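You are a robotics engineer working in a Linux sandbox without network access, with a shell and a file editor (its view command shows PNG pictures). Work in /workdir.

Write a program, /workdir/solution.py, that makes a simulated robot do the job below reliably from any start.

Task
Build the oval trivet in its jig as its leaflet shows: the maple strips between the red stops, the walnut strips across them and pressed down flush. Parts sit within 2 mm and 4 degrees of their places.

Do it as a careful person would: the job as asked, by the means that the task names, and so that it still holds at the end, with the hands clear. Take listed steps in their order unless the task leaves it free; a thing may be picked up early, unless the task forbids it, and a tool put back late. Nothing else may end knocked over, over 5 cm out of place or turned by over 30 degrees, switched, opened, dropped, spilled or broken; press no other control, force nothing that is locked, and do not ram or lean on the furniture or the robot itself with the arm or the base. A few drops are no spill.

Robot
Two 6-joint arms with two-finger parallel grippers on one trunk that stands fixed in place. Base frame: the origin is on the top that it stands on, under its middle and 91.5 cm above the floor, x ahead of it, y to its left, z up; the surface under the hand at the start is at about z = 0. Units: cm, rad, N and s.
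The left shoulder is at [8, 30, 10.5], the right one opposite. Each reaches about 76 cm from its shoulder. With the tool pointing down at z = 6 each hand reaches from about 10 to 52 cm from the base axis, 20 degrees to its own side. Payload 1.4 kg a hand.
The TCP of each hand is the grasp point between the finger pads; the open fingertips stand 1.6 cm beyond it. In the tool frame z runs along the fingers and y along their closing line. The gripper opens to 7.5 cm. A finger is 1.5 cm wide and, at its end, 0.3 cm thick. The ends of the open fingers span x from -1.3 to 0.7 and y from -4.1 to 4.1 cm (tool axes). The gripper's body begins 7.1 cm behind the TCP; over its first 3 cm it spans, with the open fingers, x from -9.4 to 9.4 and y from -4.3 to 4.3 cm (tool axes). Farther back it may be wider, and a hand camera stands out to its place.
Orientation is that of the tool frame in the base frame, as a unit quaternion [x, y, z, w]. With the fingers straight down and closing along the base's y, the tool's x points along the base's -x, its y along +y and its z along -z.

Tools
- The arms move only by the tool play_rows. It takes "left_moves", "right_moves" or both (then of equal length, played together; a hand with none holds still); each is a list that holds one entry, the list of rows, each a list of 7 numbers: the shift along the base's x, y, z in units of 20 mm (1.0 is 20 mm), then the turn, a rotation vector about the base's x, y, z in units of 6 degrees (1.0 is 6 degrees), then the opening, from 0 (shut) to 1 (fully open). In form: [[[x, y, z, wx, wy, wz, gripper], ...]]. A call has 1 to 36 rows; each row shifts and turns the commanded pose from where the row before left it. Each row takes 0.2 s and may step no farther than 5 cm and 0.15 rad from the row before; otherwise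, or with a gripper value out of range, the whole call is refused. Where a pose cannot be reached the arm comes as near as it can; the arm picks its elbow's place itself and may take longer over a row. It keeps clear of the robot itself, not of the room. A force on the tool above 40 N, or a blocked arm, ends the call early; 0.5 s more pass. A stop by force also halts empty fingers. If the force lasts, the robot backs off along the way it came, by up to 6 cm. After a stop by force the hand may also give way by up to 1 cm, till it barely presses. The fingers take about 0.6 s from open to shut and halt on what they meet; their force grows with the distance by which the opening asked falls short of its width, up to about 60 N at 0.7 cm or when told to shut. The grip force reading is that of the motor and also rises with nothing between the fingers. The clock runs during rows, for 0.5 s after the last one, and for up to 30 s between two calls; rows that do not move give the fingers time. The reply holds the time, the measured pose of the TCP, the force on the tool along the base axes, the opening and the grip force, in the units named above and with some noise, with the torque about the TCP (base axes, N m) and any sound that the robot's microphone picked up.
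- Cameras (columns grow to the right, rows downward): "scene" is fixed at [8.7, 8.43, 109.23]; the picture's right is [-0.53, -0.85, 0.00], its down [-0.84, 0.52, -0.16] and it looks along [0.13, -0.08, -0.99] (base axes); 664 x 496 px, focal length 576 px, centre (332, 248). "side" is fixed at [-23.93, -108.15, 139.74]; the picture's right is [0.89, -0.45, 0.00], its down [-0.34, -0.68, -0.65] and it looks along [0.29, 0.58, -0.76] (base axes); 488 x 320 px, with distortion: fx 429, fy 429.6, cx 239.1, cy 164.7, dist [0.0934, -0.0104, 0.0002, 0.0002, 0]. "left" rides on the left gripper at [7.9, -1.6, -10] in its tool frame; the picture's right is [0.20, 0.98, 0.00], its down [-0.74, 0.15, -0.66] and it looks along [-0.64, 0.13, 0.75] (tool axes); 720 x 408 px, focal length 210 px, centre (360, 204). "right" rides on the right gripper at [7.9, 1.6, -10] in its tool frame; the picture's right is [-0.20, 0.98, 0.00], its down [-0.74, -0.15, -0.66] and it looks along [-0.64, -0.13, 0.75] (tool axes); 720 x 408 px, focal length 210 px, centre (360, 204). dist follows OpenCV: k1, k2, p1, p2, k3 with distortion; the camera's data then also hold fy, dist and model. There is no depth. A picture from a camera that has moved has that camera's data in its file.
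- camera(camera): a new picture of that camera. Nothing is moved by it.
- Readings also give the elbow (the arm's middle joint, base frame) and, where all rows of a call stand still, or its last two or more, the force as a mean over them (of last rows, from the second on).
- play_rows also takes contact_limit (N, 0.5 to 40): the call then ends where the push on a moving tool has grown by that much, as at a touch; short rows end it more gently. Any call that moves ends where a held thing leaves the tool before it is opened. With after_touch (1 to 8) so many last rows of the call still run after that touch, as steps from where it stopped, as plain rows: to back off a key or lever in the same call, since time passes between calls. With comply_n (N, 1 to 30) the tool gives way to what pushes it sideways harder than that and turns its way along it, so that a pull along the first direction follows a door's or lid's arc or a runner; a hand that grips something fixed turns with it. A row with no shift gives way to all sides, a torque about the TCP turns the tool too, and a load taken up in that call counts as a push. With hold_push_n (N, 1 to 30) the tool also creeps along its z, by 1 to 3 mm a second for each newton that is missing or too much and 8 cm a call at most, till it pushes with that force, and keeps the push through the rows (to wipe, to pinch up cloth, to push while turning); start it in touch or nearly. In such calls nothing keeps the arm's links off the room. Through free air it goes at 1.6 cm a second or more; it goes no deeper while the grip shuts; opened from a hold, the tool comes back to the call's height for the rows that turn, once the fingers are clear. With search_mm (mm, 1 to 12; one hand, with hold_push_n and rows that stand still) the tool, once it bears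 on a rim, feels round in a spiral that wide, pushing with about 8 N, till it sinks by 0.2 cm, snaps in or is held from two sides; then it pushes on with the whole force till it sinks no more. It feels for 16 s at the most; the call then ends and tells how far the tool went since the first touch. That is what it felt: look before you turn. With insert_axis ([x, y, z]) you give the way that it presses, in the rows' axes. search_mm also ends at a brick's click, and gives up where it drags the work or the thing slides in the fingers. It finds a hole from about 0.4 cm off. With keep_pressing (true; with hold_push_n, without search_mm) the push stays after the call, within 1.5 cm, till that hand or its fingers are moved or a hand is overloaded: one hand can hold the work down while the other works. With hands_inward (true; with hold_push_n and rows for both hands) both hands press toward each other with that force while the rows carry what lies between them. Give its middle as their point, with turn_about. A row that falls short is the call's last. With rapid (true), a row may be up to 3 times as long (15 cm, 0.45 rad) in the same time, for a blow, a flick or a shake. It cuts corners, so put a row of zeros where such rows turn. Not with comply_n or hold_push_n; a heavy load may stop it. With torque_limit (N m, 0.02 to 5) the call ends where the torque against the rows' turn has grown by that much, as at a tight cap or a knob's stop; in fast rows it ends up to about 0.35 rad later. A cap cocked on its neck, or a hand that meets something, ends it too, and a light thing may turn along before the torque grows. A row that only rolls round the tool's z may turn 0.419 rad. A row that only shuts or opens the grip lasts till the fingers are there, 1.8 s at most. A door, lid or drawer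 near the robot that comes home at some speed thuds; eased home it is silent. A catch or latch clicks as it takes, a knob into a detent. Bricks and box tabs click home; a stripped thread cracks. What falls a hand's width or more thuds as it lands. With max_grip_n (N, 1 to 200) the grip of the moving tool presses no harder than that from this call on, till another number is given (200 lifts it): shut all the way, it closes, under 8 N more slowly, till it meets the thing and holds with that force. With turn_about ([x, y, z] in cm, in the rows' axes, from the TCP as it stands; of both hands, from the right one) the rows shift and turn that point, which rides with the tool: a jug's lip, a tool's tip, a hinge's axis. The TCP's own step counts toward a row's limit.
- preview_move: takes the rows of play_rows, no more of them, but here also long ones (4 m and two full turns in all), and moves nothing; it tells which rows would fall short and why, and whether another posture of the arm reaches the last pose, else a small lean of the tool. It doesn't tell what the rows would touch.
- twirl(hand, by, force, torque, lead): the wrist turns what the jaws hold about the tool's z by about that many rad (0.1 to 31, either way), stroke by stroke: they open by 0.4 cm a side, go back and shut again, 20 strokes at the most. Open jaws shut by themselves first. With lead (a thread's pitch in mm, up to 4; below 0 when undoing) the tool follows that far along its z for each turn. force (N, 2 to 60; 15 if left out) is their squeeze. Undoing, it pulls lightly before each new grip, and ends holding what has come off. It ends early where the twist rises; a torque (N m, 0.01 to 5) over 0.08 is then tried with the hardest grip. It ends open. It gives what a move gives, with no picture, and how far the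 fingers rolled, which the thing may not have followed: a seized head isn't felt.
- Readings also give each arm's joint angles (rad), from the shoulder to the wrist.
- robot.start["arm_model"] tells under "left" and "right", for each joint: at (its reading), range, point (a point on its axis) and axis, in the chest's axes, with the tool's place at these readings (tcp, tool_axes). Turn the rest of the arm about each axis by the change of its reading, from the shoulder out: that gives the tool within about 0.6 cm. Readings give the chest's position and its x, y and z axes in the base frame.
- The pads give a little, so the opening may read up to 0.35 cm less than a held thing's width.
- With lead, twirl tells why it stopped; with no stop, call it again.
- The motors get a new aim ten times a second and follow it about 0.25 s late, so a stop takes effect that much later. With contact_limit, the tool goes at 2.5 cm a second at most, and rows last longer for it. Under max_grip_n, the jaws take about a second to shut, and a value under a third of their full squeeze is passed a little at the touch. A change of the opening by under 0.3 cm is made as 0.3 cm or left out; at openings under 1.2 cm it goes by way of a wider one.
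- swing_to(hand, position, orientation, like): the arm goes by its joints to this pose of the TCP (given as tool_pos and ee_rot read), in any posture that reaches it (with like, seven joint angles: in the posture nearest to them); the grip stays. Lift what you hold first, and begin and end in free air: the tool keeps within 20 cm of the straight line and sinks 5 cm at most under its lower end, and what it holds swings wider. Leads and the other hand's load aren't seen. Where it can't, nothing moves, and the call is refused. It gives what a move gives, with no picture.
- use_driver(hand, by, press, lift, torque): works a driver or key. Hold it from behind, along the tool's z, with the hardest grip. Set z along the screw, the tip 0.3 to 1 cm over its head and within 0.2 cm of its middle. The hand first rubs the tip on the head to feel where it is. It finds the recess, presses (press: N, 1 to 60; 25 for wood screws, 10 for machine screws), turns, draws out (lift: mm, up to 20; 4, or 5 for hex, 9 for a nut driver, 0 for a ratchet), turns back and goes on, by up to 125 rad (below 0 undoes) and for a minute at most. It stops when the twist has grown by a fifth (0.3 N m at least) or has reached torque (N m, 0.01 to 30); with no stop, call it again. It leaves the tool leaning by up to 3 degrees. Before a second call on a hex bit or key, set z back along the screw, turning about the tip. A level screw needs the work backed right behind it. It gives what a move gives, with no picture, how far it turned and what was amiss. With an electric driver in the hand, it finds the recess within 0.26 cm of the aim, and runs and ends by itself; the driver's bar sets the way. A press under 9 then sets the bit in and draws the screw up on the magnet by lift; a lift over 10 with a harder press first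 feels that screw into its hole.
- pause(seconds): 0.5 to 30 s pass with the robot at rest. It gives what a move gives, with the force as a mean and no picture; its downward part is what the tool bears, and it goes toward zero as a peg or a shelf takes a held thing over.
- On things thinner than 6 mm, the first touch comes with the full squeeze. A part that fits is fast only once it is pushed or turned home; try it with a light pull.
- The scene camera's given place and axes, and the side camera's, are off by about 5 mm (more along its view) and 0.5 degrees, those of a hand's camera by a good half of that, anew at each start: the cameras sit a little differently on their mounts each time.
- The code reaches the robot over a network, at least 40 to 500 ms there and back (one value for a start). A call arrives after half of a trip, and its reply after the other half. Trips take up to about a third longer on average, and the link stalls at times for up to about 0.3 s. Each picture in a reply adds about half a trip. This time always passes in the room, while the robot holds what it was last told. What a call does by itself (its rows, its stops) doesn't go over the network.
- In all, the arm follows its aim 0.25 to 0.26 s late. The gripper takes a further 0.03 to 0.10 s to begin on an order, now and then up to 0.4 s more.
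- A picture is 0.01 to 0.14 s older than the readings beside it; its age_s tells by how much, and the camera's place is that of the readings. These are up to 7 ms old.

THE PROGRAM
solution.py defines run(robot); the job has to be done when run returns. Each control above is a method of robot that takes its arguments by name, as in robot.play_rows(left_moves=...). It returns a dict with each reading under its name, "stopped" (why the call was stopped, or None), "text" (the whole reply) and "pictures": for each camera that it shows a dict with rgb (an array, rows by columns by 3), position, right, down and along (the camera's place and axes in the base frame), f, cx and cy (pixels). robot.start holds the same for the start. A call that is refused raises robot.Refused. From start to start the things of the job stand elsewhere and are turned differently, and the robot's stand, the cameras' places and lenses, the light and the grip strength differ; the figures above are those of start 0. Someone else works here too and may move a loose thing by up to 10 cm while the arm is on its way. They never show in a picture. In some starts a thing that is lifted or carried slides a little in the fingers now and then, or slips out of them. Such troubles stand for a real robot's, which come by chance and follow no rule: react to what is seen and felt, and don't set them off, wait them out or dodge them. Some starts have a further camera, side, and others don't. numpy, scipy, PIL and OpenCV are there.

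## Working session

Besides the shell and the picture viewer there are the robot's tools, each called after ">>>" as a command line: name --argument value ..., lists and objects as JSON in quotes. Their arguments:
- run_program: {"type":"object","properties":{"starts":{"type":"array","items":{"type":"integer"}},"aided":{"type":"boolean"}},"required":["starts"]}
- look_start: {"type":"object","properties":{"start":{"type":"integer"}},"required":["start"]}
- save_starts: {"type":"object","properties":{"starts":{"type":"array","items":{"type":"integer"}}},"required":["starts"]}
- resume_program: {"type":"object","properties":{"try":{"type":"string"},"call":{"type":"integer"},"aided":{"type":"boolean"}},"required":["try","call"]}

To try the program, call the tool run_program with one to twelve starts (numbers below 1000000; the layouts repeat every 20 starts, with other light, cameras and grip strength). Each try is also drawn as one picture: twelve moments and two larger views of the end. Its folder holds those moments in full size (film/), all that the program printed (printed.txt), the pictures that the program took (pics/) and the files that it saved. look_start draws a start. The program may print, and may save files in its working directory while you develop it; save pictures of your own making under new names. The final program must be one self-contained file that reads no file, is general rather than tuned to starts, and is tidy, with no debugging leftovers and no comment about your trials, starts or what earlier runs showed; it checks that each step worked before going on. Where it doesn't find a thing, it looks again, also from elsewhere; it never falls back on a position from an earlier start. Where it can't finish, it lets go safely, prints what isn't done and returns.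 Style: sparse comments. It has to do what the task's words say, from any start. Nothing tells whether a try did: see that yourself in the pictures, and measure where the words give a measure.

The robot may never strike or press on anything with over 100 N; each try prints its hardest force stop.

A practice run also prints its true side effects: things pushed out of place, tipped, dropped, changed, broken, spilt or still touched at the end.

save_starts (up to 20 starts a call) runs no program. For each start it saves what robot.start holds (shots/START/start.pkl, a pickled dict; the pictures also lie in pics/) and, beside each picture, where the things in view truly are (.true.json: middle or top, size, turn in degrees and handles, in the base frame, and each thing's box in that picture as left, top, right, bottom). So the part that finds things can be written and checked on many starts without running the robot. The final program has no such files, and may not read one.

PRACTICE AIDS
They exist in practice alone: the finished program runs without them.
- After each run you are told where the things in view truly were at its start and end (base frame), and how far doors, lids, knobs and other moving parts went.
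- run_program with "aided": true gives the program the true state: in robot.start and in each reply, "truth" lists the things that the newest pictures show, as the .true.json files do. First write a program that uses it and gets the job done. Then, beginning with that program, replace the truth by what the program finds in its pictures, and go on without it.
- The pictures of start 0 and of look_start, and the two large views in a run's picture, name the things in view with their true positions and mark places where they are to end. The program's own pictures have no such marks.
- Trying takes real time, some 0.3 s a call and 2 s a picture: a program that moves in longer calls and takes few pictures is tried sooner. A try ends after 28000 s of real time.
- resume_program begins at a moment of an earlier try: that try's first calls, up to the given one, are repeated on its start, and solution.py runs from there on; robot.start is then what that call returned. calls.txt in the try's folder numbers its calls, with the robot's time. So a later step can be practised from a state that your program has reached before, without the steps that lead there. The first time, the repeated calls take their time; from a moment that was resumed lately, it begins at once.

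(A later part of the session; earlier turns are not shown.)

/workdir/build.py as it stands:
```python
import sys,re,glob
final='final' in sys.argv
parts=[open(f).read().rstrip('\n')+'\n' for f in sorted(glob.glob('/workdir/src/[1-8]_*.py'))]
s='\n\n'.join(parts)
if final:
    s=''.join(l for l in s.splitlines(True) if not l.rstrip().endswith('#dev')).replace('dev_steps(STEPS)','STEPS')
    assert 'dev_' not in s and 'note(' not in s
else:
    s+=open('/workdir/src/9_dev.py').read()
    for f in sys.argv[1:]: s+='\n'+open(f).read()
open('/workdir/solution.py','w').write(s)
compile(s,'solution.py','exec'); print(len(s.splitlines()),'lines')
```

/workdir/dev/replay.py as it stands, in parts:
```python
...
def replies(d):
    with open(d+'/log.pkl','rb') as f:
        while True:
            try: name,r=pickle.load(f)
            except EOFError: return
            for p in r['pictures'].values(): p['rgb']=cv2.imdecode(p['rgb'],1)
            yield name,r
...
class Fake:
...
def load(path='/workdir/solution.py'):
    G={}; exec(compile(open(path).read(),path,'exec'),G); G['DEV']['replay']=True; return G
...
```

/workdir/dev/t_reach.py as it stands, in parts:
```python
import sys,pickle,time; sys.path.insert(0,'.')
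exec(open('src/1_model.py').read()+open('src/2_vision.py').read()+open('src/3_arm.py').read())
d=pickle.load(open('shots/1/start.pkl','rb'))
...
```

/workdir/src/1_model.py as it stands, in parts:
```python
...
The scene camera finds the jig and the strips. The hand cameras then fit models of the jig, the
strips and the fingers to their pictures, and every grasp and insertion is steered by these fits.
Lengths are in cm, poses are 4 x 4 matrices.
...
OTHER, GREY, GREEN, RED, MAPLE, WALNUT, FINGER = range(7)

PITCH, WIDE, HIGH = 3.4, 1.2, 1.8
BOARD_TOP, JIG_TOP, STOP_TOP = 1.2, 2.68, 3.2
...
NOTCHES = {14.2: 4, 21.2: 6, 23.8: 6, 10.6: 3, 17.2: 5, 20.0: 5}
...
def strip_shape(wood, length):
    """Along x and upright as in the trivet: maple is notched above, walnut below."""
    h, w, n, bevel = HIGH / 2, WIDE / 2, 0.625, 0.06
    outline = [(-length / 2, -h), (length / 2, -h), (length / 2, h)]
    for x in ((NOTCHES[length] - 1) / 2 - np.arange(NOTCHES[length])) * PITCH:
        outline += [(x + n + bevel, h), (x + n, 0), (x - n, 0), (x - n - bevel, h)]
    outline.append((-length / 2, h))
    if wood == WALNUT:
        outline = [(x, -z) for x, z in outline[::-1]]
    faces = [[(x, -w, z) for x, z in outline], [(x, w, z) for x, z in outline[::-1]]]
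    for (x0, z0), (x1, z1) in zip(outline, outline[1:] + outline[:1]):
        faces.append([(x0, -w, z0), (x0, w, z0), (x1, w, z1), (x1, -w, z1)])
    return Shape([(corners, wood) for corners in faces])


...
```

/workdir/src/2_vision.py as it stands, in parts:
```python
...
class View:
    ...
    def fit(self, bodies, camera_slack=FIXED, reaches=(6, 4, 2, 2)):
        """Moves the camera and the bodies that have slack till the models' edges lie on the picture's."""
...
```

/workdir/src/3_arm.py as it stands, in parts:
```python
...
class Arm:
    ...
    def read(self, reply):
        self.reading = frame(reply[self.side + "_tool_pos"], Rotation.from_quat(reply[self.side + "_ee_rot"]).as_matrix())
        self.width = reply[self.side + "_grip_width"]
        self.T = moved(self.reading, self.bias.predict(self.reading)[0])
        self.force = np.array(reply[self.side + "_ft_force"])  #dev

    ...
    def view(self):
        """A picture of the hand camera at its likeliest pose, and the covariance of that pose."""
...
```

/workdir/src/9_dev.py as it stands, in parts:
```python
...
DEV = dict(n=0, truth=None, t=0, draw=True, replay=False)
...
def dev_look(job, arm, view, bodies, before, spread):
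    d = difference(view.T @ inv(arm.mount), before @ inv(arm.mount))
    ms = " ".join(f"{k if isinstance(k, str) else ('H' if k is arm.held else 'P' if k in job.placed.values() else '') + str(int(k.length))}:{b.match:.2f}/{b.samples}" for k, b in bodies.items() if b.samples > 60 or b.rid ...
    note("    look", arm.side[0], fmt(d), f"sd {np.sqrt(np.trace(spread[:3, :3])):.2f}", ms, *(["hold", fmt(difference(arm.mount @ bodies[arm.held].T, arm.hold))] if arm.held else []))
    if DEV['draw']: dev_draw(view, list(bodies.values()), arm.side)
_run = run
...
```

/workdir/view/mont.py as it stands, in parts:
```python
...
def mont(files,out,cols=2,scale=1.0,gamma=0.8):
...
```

View /workdir/view/r.png

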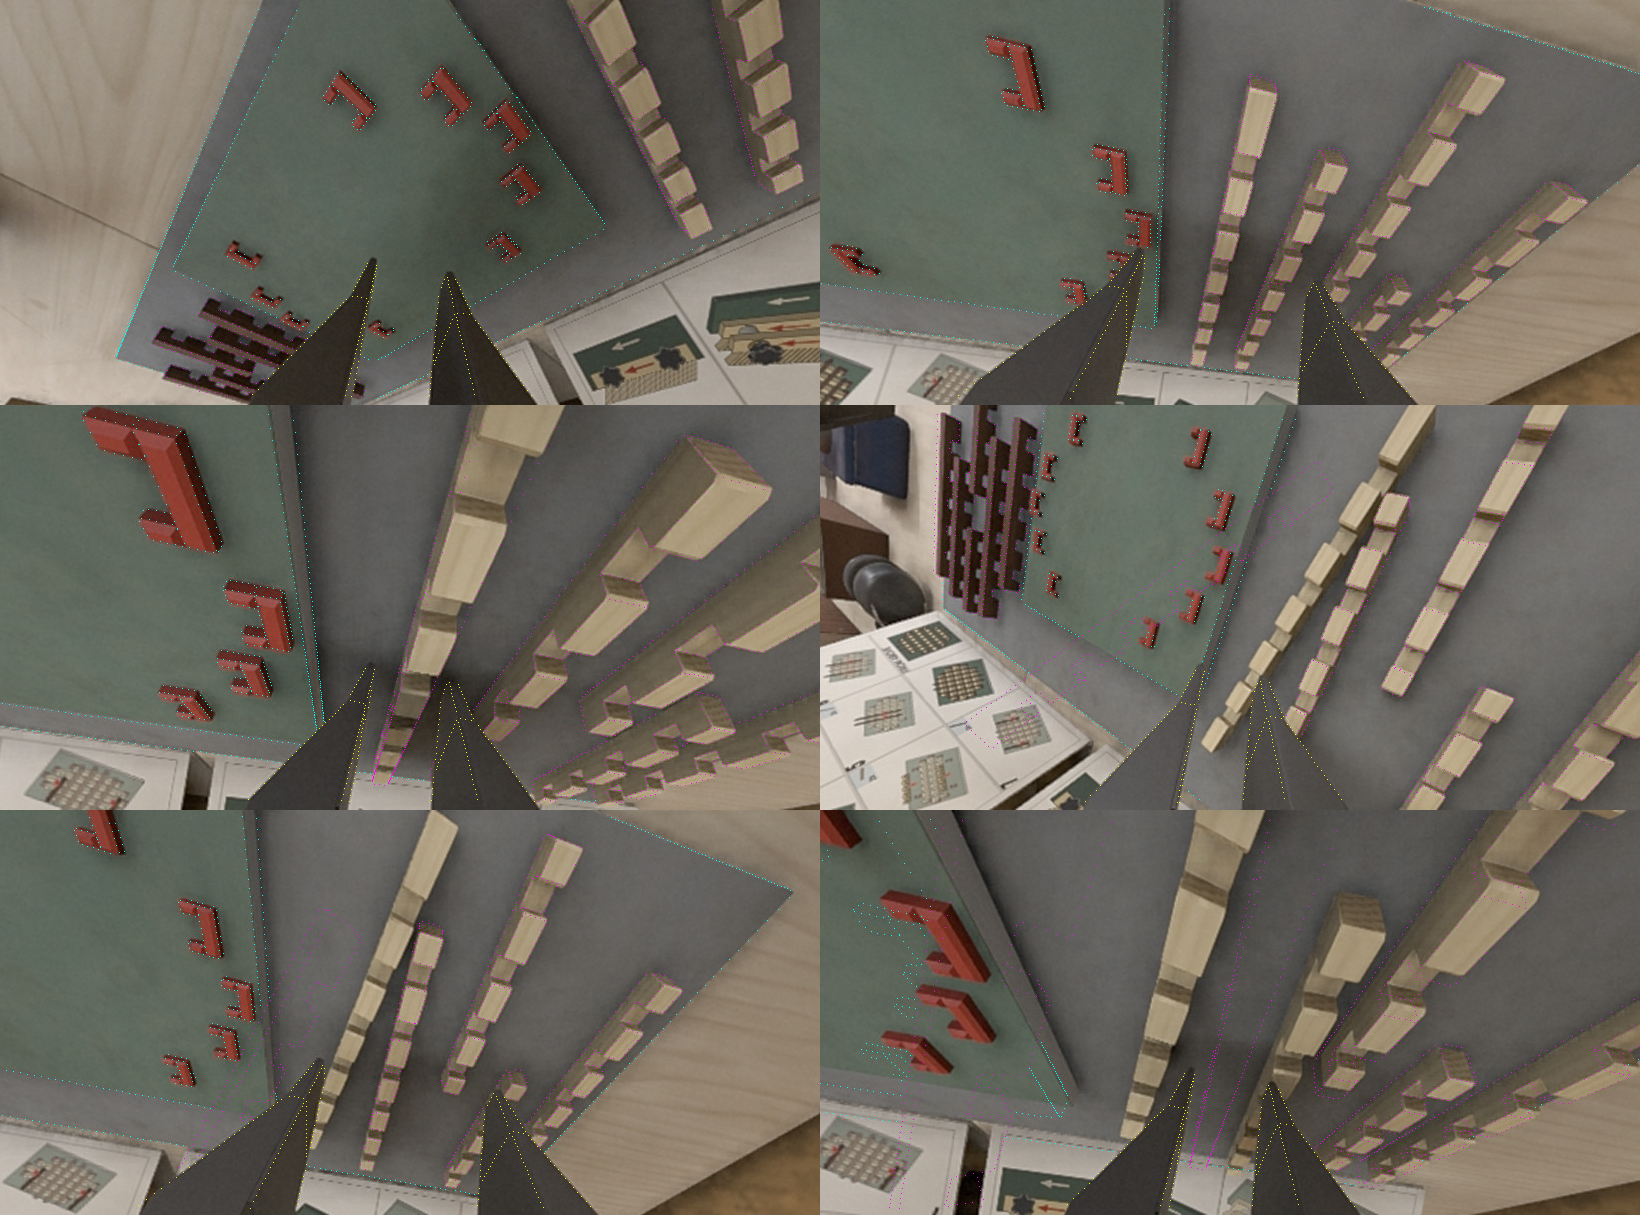

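```bash
cd /workdir; python3 - <<'E'
import cv2,numpy as np
from view.mont import mont
a=cv2.imread('runs/006_start2/pics/012_left.png')[0:200,330:660]
b=cv2.imread('runs/006_start2/pics/042_left.png')[0:200,300:630]
c=cv2.imread('runs/006_start2/pics/016_left.png')[0:200,230:560]
mont([a,b,c],'view/r.png',2,2.6,1)
E
```

```text
[ WARN:0@0.021] global loadsave.cpp:275 findDecoder imread_('runs/006_start2/pics/042_left.png'): can't open/read file: check file path/integrity
Traceback (most recent call last):
  File "<stdin>", line 4, in <module>
TypeError: 'NoneType' object is not subscriptable
```

View /workdir/view/r.png

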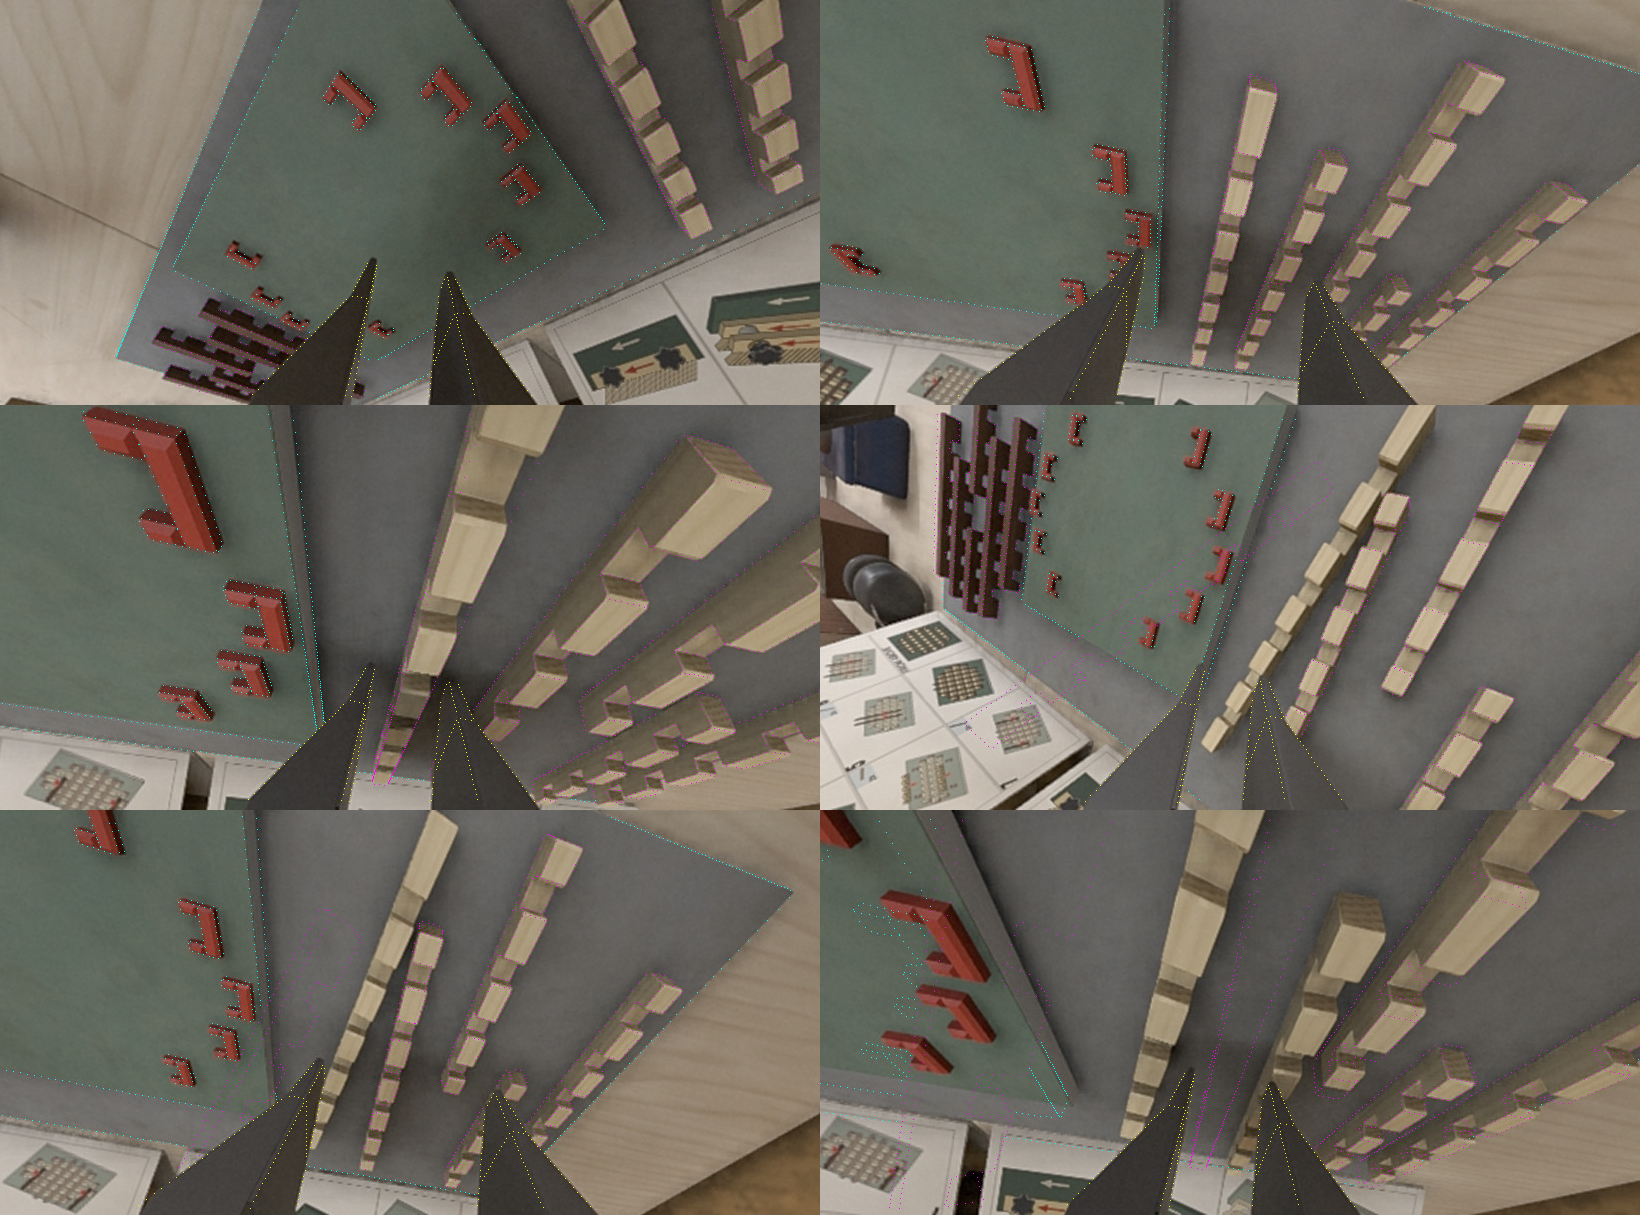

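```bash
cd /workdir; ls runs/006_start2/pics | grep png | tr '\n' ' '; cat > view/raw.py <<'E'
"""raw.py RUN zoom x0 x1 y0 y1 n..."""
import sys,glob; sys.path.insert(0,'/workdir')
from view.mont import mont
from dev.replay import replies
import cv2,numpy as np
d=glob.glob(f'/workdir/runs/{int(sys.argv[1]):03d}_*')[0]; z=float(sys.argv[2]); x0,x1,y0,y1=map(int,sys.argv[3:7]); want=list(map(int,sys.argv[7:])); ims={}
for n,(name,r) in enumerate(replies(d)):
    if n in want: ims[n]=np.ascontiguousarray(next(iter(r['pictures'].values()))['rgb'][y0:y1,x0:x1,::-1])
    if n>=max(want): break
mont([ims[n] for n in want],'/workdir/view/r.png',max(1,min(len(want),int(1750/((x1-x0)*z)))),z,.85)
E
python3 view/raw.py 6 2.6 310 640 0 200 12 42
```

```text
000_left.png 000_right.png 000_scene.png 000_side.png 001_scene.png 005_scene.png 009_left.png 012_left.png 015_left.png 020_left.png 023_left.png 025_left.png 027_left.png 029_left.png 032_left.png 034_left.png 043_left.png 048_left.png 050_left.png 054_left.png 056_left.png 058_left.png 061_left.png 066_left.png 068_left.png 070_left.png 072_left.png 074_left.png 077_left.png 079_left.png 086_left.png 090_left.png start 0 jig [27.5, -5.0, 2.2] -90.0 n 11 [('trivet leaflet', [58.1, -25.0, 13.3], -90.0), ('featherboard leaflet', [58.1, 19.0, 13.3], -90.0), ('grey kit board', [31.0, -5.0, 0.6], -90.0)]
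      medium notched maple strip [31.7, 31.7, 2.1] [21.2, 1.2, 1.8] 168.0 0 rel [ 4.2 36.7]
      others [('ear defenders', [53.0, -56.6, 4.1])]
start 1 jig [27.5, -5.0, 2.2] -90.0 n 11 [('trivet leaflet', [58.1, -25.0, 13.3], -90.0), ('featherboard leaflet', [58.1, 19.0, 13.3], -90.0), ('grey kit board', [31.0, -5.0, 0.6], -90.0)]
      long notched walnut strip [31.1, -45.0, 0.6] [20.0, 1.2, 1.8] 178.0 90 rel [  3.6 -40. ]
      others [('ear defenders', [53.0, -56.6, 4.1])]
start 2 jig [32.5, -10.0, 2.2] -90.0 n 11 [('trivet leaflet', [63.3, -30.9, 13.3], -92.0), ('grey kit board', [36.0, -10.0, 0.6], -90.0), ('featherboard leaflet', [63.1, 14.0, 13.3], -90.0)]
      others [('ear defenders', [58.0, -61.6, 4.1])]
start 3 jig [27.5, -5.0, 2.2] -90.0 n 11 [('trivet leaflet', [58.2, -25.3, 13.3], -91.0), ('featherboard leaflet', [58.1, 19.0, 13.3], -90.0), ('grey kit board', [31.0, -5.0, 0.6], -90.0)]
      medium notched walnut strip [32.0, -34.0, 2.1] [17.2, 1.2, 1.8] -179.0 0 rel [  4.5 -29. ]
      others [('ear defenders', [53.0, -56.6, 4.1])]
start 4 jig [27.5, -10.0, 2.2] -90.0 n 11 [('trivet leaflet', [58.1, -30.0, 13.3], -90.0), ('featherboard leaflet', [58.1, 14.0, 13.3], -90.0), ('grey kit board', [31.0, -10.0, 0.6], -90.0)]
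      others [('ear defenders', [53.0, -61.6, 4.1])]
start 5 jig [32.5, 5.0, 2.2] -90.0 n 11 [('featherboard leaflet', [63.1, 29.0, 13.3], -90.0), ('trivet leaflet', [63.1, -15.0, 13.3], -90.0), ('grey kit board', [36.0, 5.0, 0.6], -90.0)]
      medium notched maple strip [33.0, 41.2, 2.1] [21.2, 1.2, 1.8] 7.0 0 rel [ 0.5 36.2]
      long notched walnut strip [35.7, -16.0, 2.1] [20.0, 1.2, 1.8] 176.0 0 rel [  3.2 -21. ]
      others [('ear defenders', [58.0, -46.6, 4.1])]
start 6 jig [32.5, 0.0, 2.2] -90.0 n 11 [('featherboard leaflet', [63.1, 24.0, 13.3], -90.0), ('trivet leaflet', [63.1, -20.0, 13.3], -90.0), ('grey kit board', [36.0, 0.0, 0.6], -90.0)]
      long notched walnut strip [34.8, -37.2, 2.1] [20.0, 1.2, 1.8] -171.0 0 rel [  2.3 -37.2]
      others [('ear defenders', [58.0, -51.6, 4.1])]
start 7 jig [27.5, -5.0, 2.2] -90.0 n 11 [('trivet leaflet', [58.4, -25.4, 13.3], -90.0), ('featherboard leaflet', [58.1, 19.0, 13.3], -90.0), ('grey kit board', [31.0, -5.0, 0.6], -90.0)]
      medium notched maple strip [32.3, 31.1, 2.1] [21.2, 1.2, 1.8] 12.0 0 rel [ 4.8 36.1]
      others [('ear defenders', [53.0, -56.6, 4.1])]
start 8 jig [27.5, -5.0, 2.2] -90.0 n 11 [('trivet leaflet', [58.1, -25.0, 13.3], -90.0), ('featherboard leaflet', [58.1, 19.0, 13.3], -90.0), ('grey kit board', [31.0, -5.0, 0.6], -90.0)]
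      long notched walnut strip [29.6, -42.0, 2.1] [20.0, 1.2, 1.8] -167.0 0 rel [  2.1 -37. ]
      others [('ear defenders', [53.0, -56.6, 4.1])]
start 9 jig [27.5, -5.0, 2.2] -90.0 n 11 [('trivet leaflet', [58.1, -26.8, 13.3], -89.0), ('featherboard leaflet', [58.1, 19.0, 13.3], -90.0), ('grey kit board', [31.0, -5.0, 0.6], -90.0)]
      medium notched maple strip [33.1, 16.7, 2.1] [21.2, 1.2, 1.8] -9.0 0 rel [ 5.6 21.7]
      others [('ear defenders', [53.0, -56.6, 4.1])]
start 10 jig [27.5, -10.0, 2.2] -90.0 n 11 [('trivet leaflet', [57.8, -31.7, 13.3], -90.0), ('featherboard leaflet', [58.1, 14.0, 13.3], -90.0), ('grey kit board', [31.0, -10.0, 0.6], -90.0)]
      others [('ear defenders', [53.0, -61.6, 4.1])]
start 11 jig [27.5, -5.0, 2.2] -90.0 n 11 [('trivet leaflet', [58.4, -27.0, 13.3], -91.0), ('featherboard leaflet', [58.1, 19.0, 13.3], -90.0), ('grey kit board', [31.0, -5.0, 0.6], -90.0)]
      long notched walnut strip [31.5, -44.4, 1.9] [20.0, 1.2, 1.8] -29.0 15 rel [  4.  -39.4]
      others [('ear defenders', [53.0, -56.6, 4.1])]
start 12 jig [32.5, 0.0, 2.2] -90.0 n 11 [('featherboard leaflet', [63.1, 24.0, 13.3], -90.0), ('trivet leaflet', [63.0, -20.9, 13.3], -90.0), ('grey kit board', [36.0, 0.0, 0.6], -90.0)]
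      long notched walnut strip [34.4, -39.9, 0.6] [20.0, 1.2, 1.8] 178.0 90 rel [  1.9 -39.9]
      others [('ear defenders', [58.0, -51.6, 4.1])]
start 13 jig [32.5, 0.0, 2.2] -90.0 n 11 [('featherboard leaflet', [63.1, 24.0, 13.3], -90.0), ('trivet leaflet', [63.4, -20.2, 13.3], -92.0), ('grey kit board', [36.0, 0.0, 0.6], -90.0)]
      short notched maple strip [27.4, 25.5, 2.1] [14.2, 1.2, 1.8] 0.0 0 rel [-5.1 25.5]
      others [('ear defenders', [58.0, -51.6, 4.1])]
start 14 jig [32.5, -5.0, 2.2] -90.0 n 11 [('trivet leaflet', [63.1, -25.0, 13.3], -90.0), ('featherboard leaflet', [63.1, 19.0, 13.3], -90.0), ('grey kit board', [36.0, -5.0, 0.6], -90.0)]
      others [('ear defenders', [58.0, -56.6, 4.1])]
start 15 jig [27.5, -5.0, 2.2] -90.0 n 11 [('trivet leaflet', [58.1, -25.0, 13.3], -90.0), ('featherboard leaflet', [58.1, 19.0, 13.3], -90.0), ('grey kit board', [31.0, -5.0, 0.6], -90.0)]
      others [('ear defenders', [53.0, -56.6, 4.1])]
start 16 jig [32.5, -5.0, 2.2] -90.0 n 11 [('trivet leaflet', [63.1, -25.0, 13.3], -90.0), ('featherboard leaflet', [63.1, 19.0, 13.3], -90.0), ('grey kit board', [36.0, -5.0, 0.6], -90.0)]
      others [('ear defenders', [58.0, -56.6, 4.1])]
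start 17 jig [27.5, -5.0, 2.2] -90.0 n 11 [('trivet leaflet', [58.1, -25.0, 13.3], -90.0), ('featherboard leaflet', [58.1, 19.0, 13.3], -90.0), ('grey kit board', [31.0, -5.0, 0.6], -90.0)]
      others [('ear defenders', [53.0, -56.6, 4.1])]
start 18 jig [27.5, -5.0, 2.2] -90.0 n 11 [('trivet leaflet', [58.1, -25.0, 13.3], -90.0), ('featherboard leaflet', [58.1, 19.0, 13.3], -90.0), ('grey kit board', [31.0, -5.0, 0.6], -90.0)]
      others [('ear defenders', [53.0, -56.6, 4.1])]
start 19 jig [27.5, -5.0, 2.2] -90.0 n 11 [('trivet leaflet', [58.1, -25.0, 13.3], -90.0), ('featherboard leaflet', [58.1, 19.0, 13.3], -90.0), ('grey kit board', [31.0, -5.0, 0.6], -90.0)]
      others [('ear defenders', [53.0, -56.6, 4.1])]Traceback (most recent call last):
  File "/workdir/view/raw.py", line 4, in <module>
    from dev.replay import replies
ModuleNotFoundError: No module named 'dev.replay'; 'dev' is not a package
```

View /workdir/view/r.png

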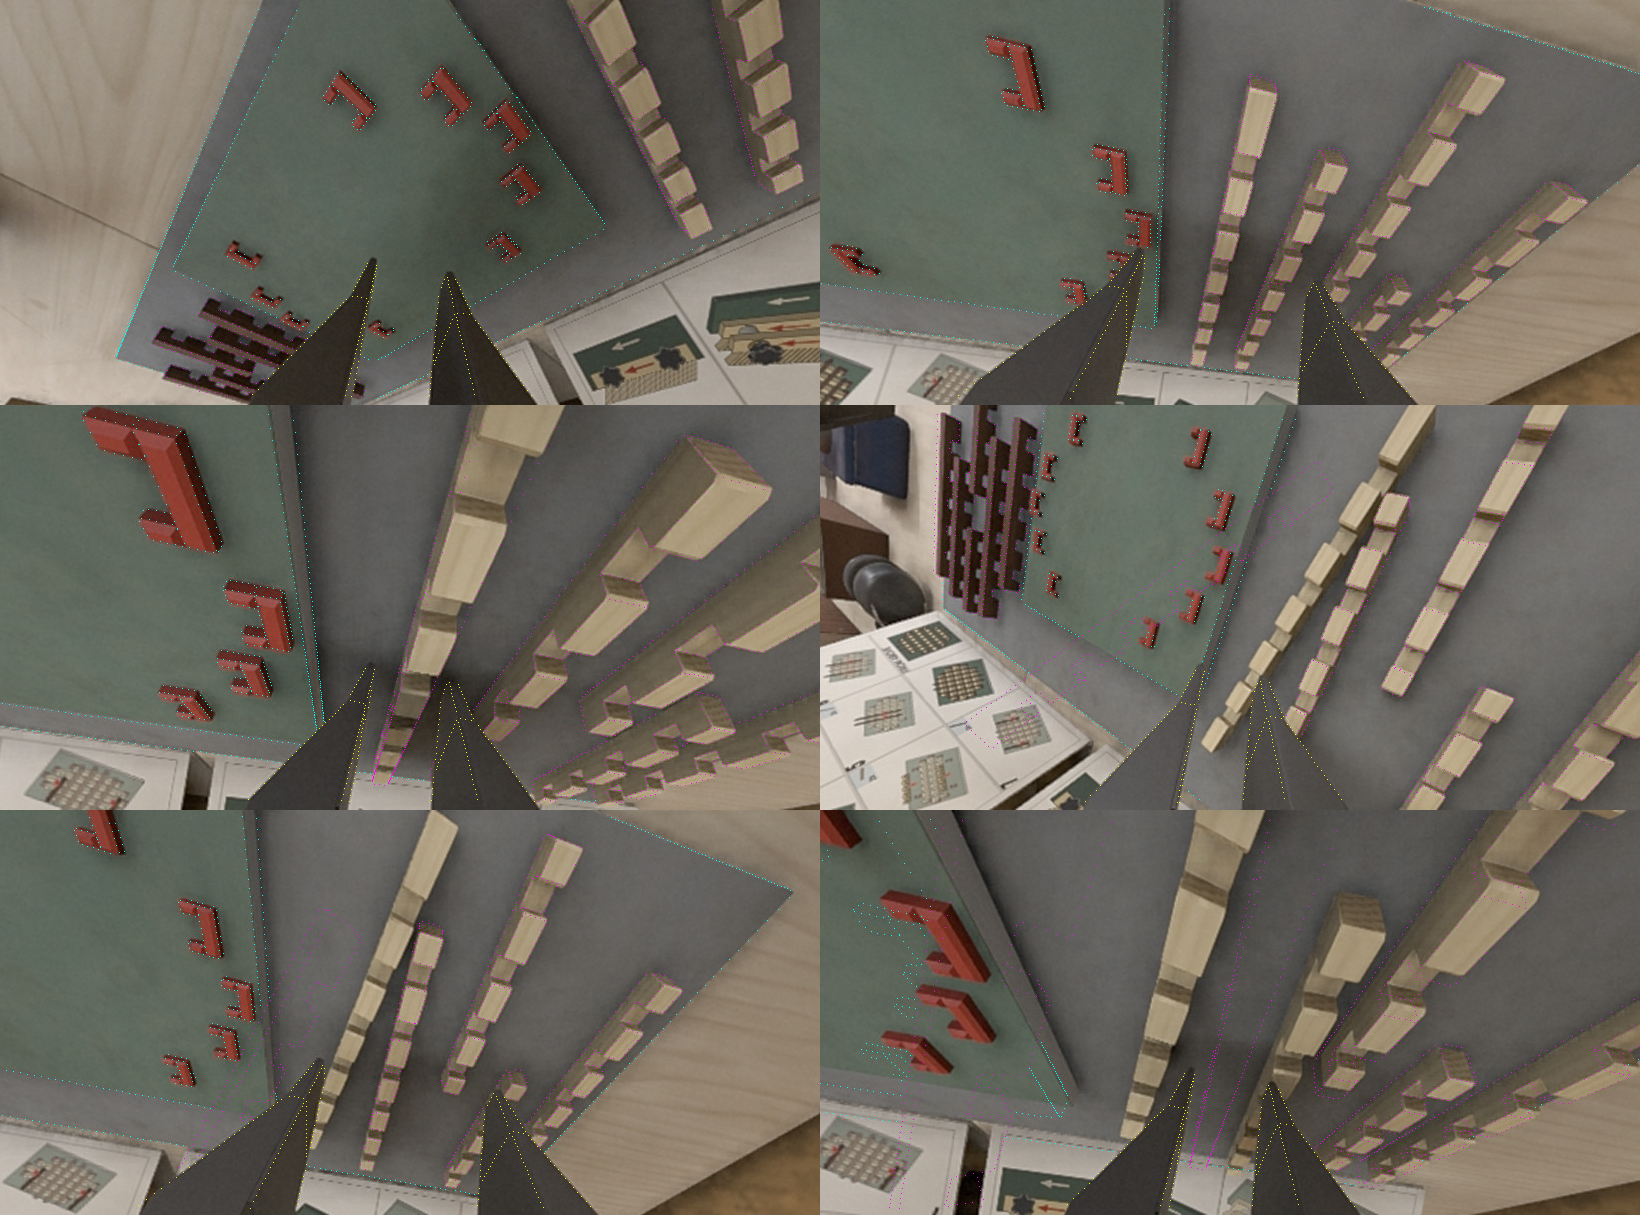

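```bash
cd /workdir; mv view/dev.py view/old_layouts.py; rm -rf view/__pycache__; python3 view/raw.py 6 2.6 310 640 0 200 12 42 && echo ok; head -20 runs/006_start2/calls.txt | tr '\n' ';'
```

```text
ok
1 0.4 s camera;2 3.4 s play_rows;3 6.2 s play_rows;4 6.3 s camera;5 11.3 s play_rows;6 13.7 s play_rows;7 13.8 s camera;8 17.1 s play_rows;9 17.3 s camera;10 20.1 s play_rows;11 21.4 s play_rows;12 21.5 s camera;13 23.4 s play_rows;14 24.6 s play_rows;15 27.0 s play_rows;16 27.1 s camera;17 28.6 s play_rows;18 28.9 s camera;19 30.3 s play_rows;20 30.4 s camera;
```

View /workdir/view/r.png

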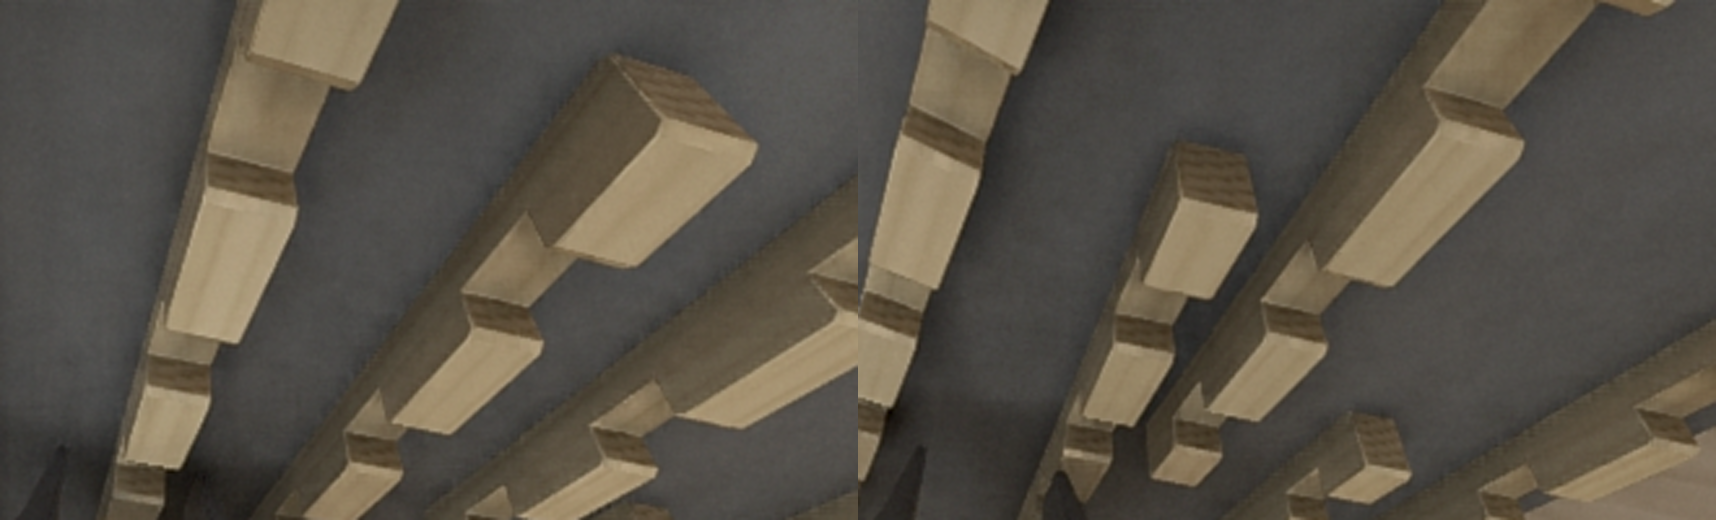

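```bash
cd /workdir; python3 - <<'E'
s=open('src/9_dev.py').read()
s=s.replace("    if DEV['draw']: dev_draw","    if 'looks' in DEV: DEV['looks'][DEV['n']] = (view, view.T.copy(), {k: Body(b.shape, b.T.copy(), b.slack, b.rides) for k, b in bodies.items()}, spread, before, arm.held)\n    if DEV['draw']: dev_draw")
open('src/9_dev.py','w').write(s)
s=open('src/1_model.py').read()
a=s.index("    h, w, n, bevel = HIGH"); b=s.index("    if wood == WALNUT:\n        outline")
s=s[:a]+'''    h, w, n, c = HIGH / 2, WIDE / 2, NOTCH / 2, CHAMFER
    outline = [(-length / 2, -h), (length / 2, -h), (length / 2, h - c), (length / 2 - c, h)]
    for x in ((NOTCHES[length] - 1) / 2 - np.arange(NOTCHES[length])) * PITCH:
        outline += [(x + n + c, h), (x + n, h - c), (x + n, 0), (x - n, 0), (x - n, h - c), (x - n - c, h)]
    outline += [(c - length / 2, h), (-length / 2, h - c)]
'''+s[b:]
s=s.replace("PITCH, WIDE, HIGH = 3.4, 1.2, 1.8","PITCH, WIDE, HIGH, NOTCH, CHAMFER = 3.4, 1.2, 1.8, 1.25, 0.18")
open('src/1_model.py','w').write(s)
E
python3 build.py dev/x_two.py
cat > dev/t_geo.py <<'E'
import sys,os; sys.path.insert(0,'/workdir')
from dev.replay import *
G=load(); G['DEV']['looks']={}; G['DEV']['draw']=False; G['note']=lambda *a:None
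os.chdir('/workdir/view')
try: G['run'](Fake('/workdir/runs/006_start2',G,12))
except Done: pass
view,T,bodies,spread,_,_=G['DEV']['looks'][12]
Body=G['Body']
def score():
    ms=[Body(G['strip_shape'](k.wood,k.length) if not isinstance(k,str) else b.shape,b.T,b.slack,b.rides) for k,b in bodies.items()]
    view.T=T.copy(); view.fit(ms,2*spread,(2,2,2))
    mm=[m for m in ms if m.shape.material[0]==4]
    return round(sum(m.match*m.samples for m in mm)),sum(m.samples for m in mm)
for c in (.05,.1,.15,.2,.25,.3):
    out=[]
    for n in (1.16,1.2,1.24,1.28,1.32,1.4):
        G['CHAMFER'],G['NOTCH']=c,n; out.append(score())
    print(c,out)
E
python3 dev/t_geo.py
```

```text
1049 lines
end of replay 13 play_rows play_rows
0.05 [(952, np.int64(1577)), (982, np.int64(1572)), (1004, np.int64(1569)), (1013, np.int64(1581)), (1002, np.int64(1589)), (935, np.int64(1570))]
0.1 [(1012, np.int64(1608)), (1038, np.int64(1611)), (1078, np.int64(1621)), (1057, np.int64(1596)), (1019, np.int64(1610)), (987, np.int64(1622))]
0.15 [(1027, np.int64(1633)), (1049, np.int64(1620)), (1070, np.int64(1634)), (1050, np.int64(1631)), (1008, np.int64(1616)), (981, np.int64(1635))]
0.2 [(953, np.int64(1610)), (958, np.int64(1609)), (975, np.int64(1620)), (958, np.int64(1608)), (931, np.int64(1591)), (903, np.int64(1626))]
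0.25 [(860, np.int64(1578)), (862, np.int64(1560)), (854, np.int64(1567)), (848, np.int64(1571)), (840, np.int64(1576)), (823, np.int64(1590))]
0.3 [(824, np.int64(1570)), (825, np.int64(1582)), (834, np.int64(1595)), (816, np.int64(1591)), (799, np.int64(1581)), (775, np.int64(1586))]
```

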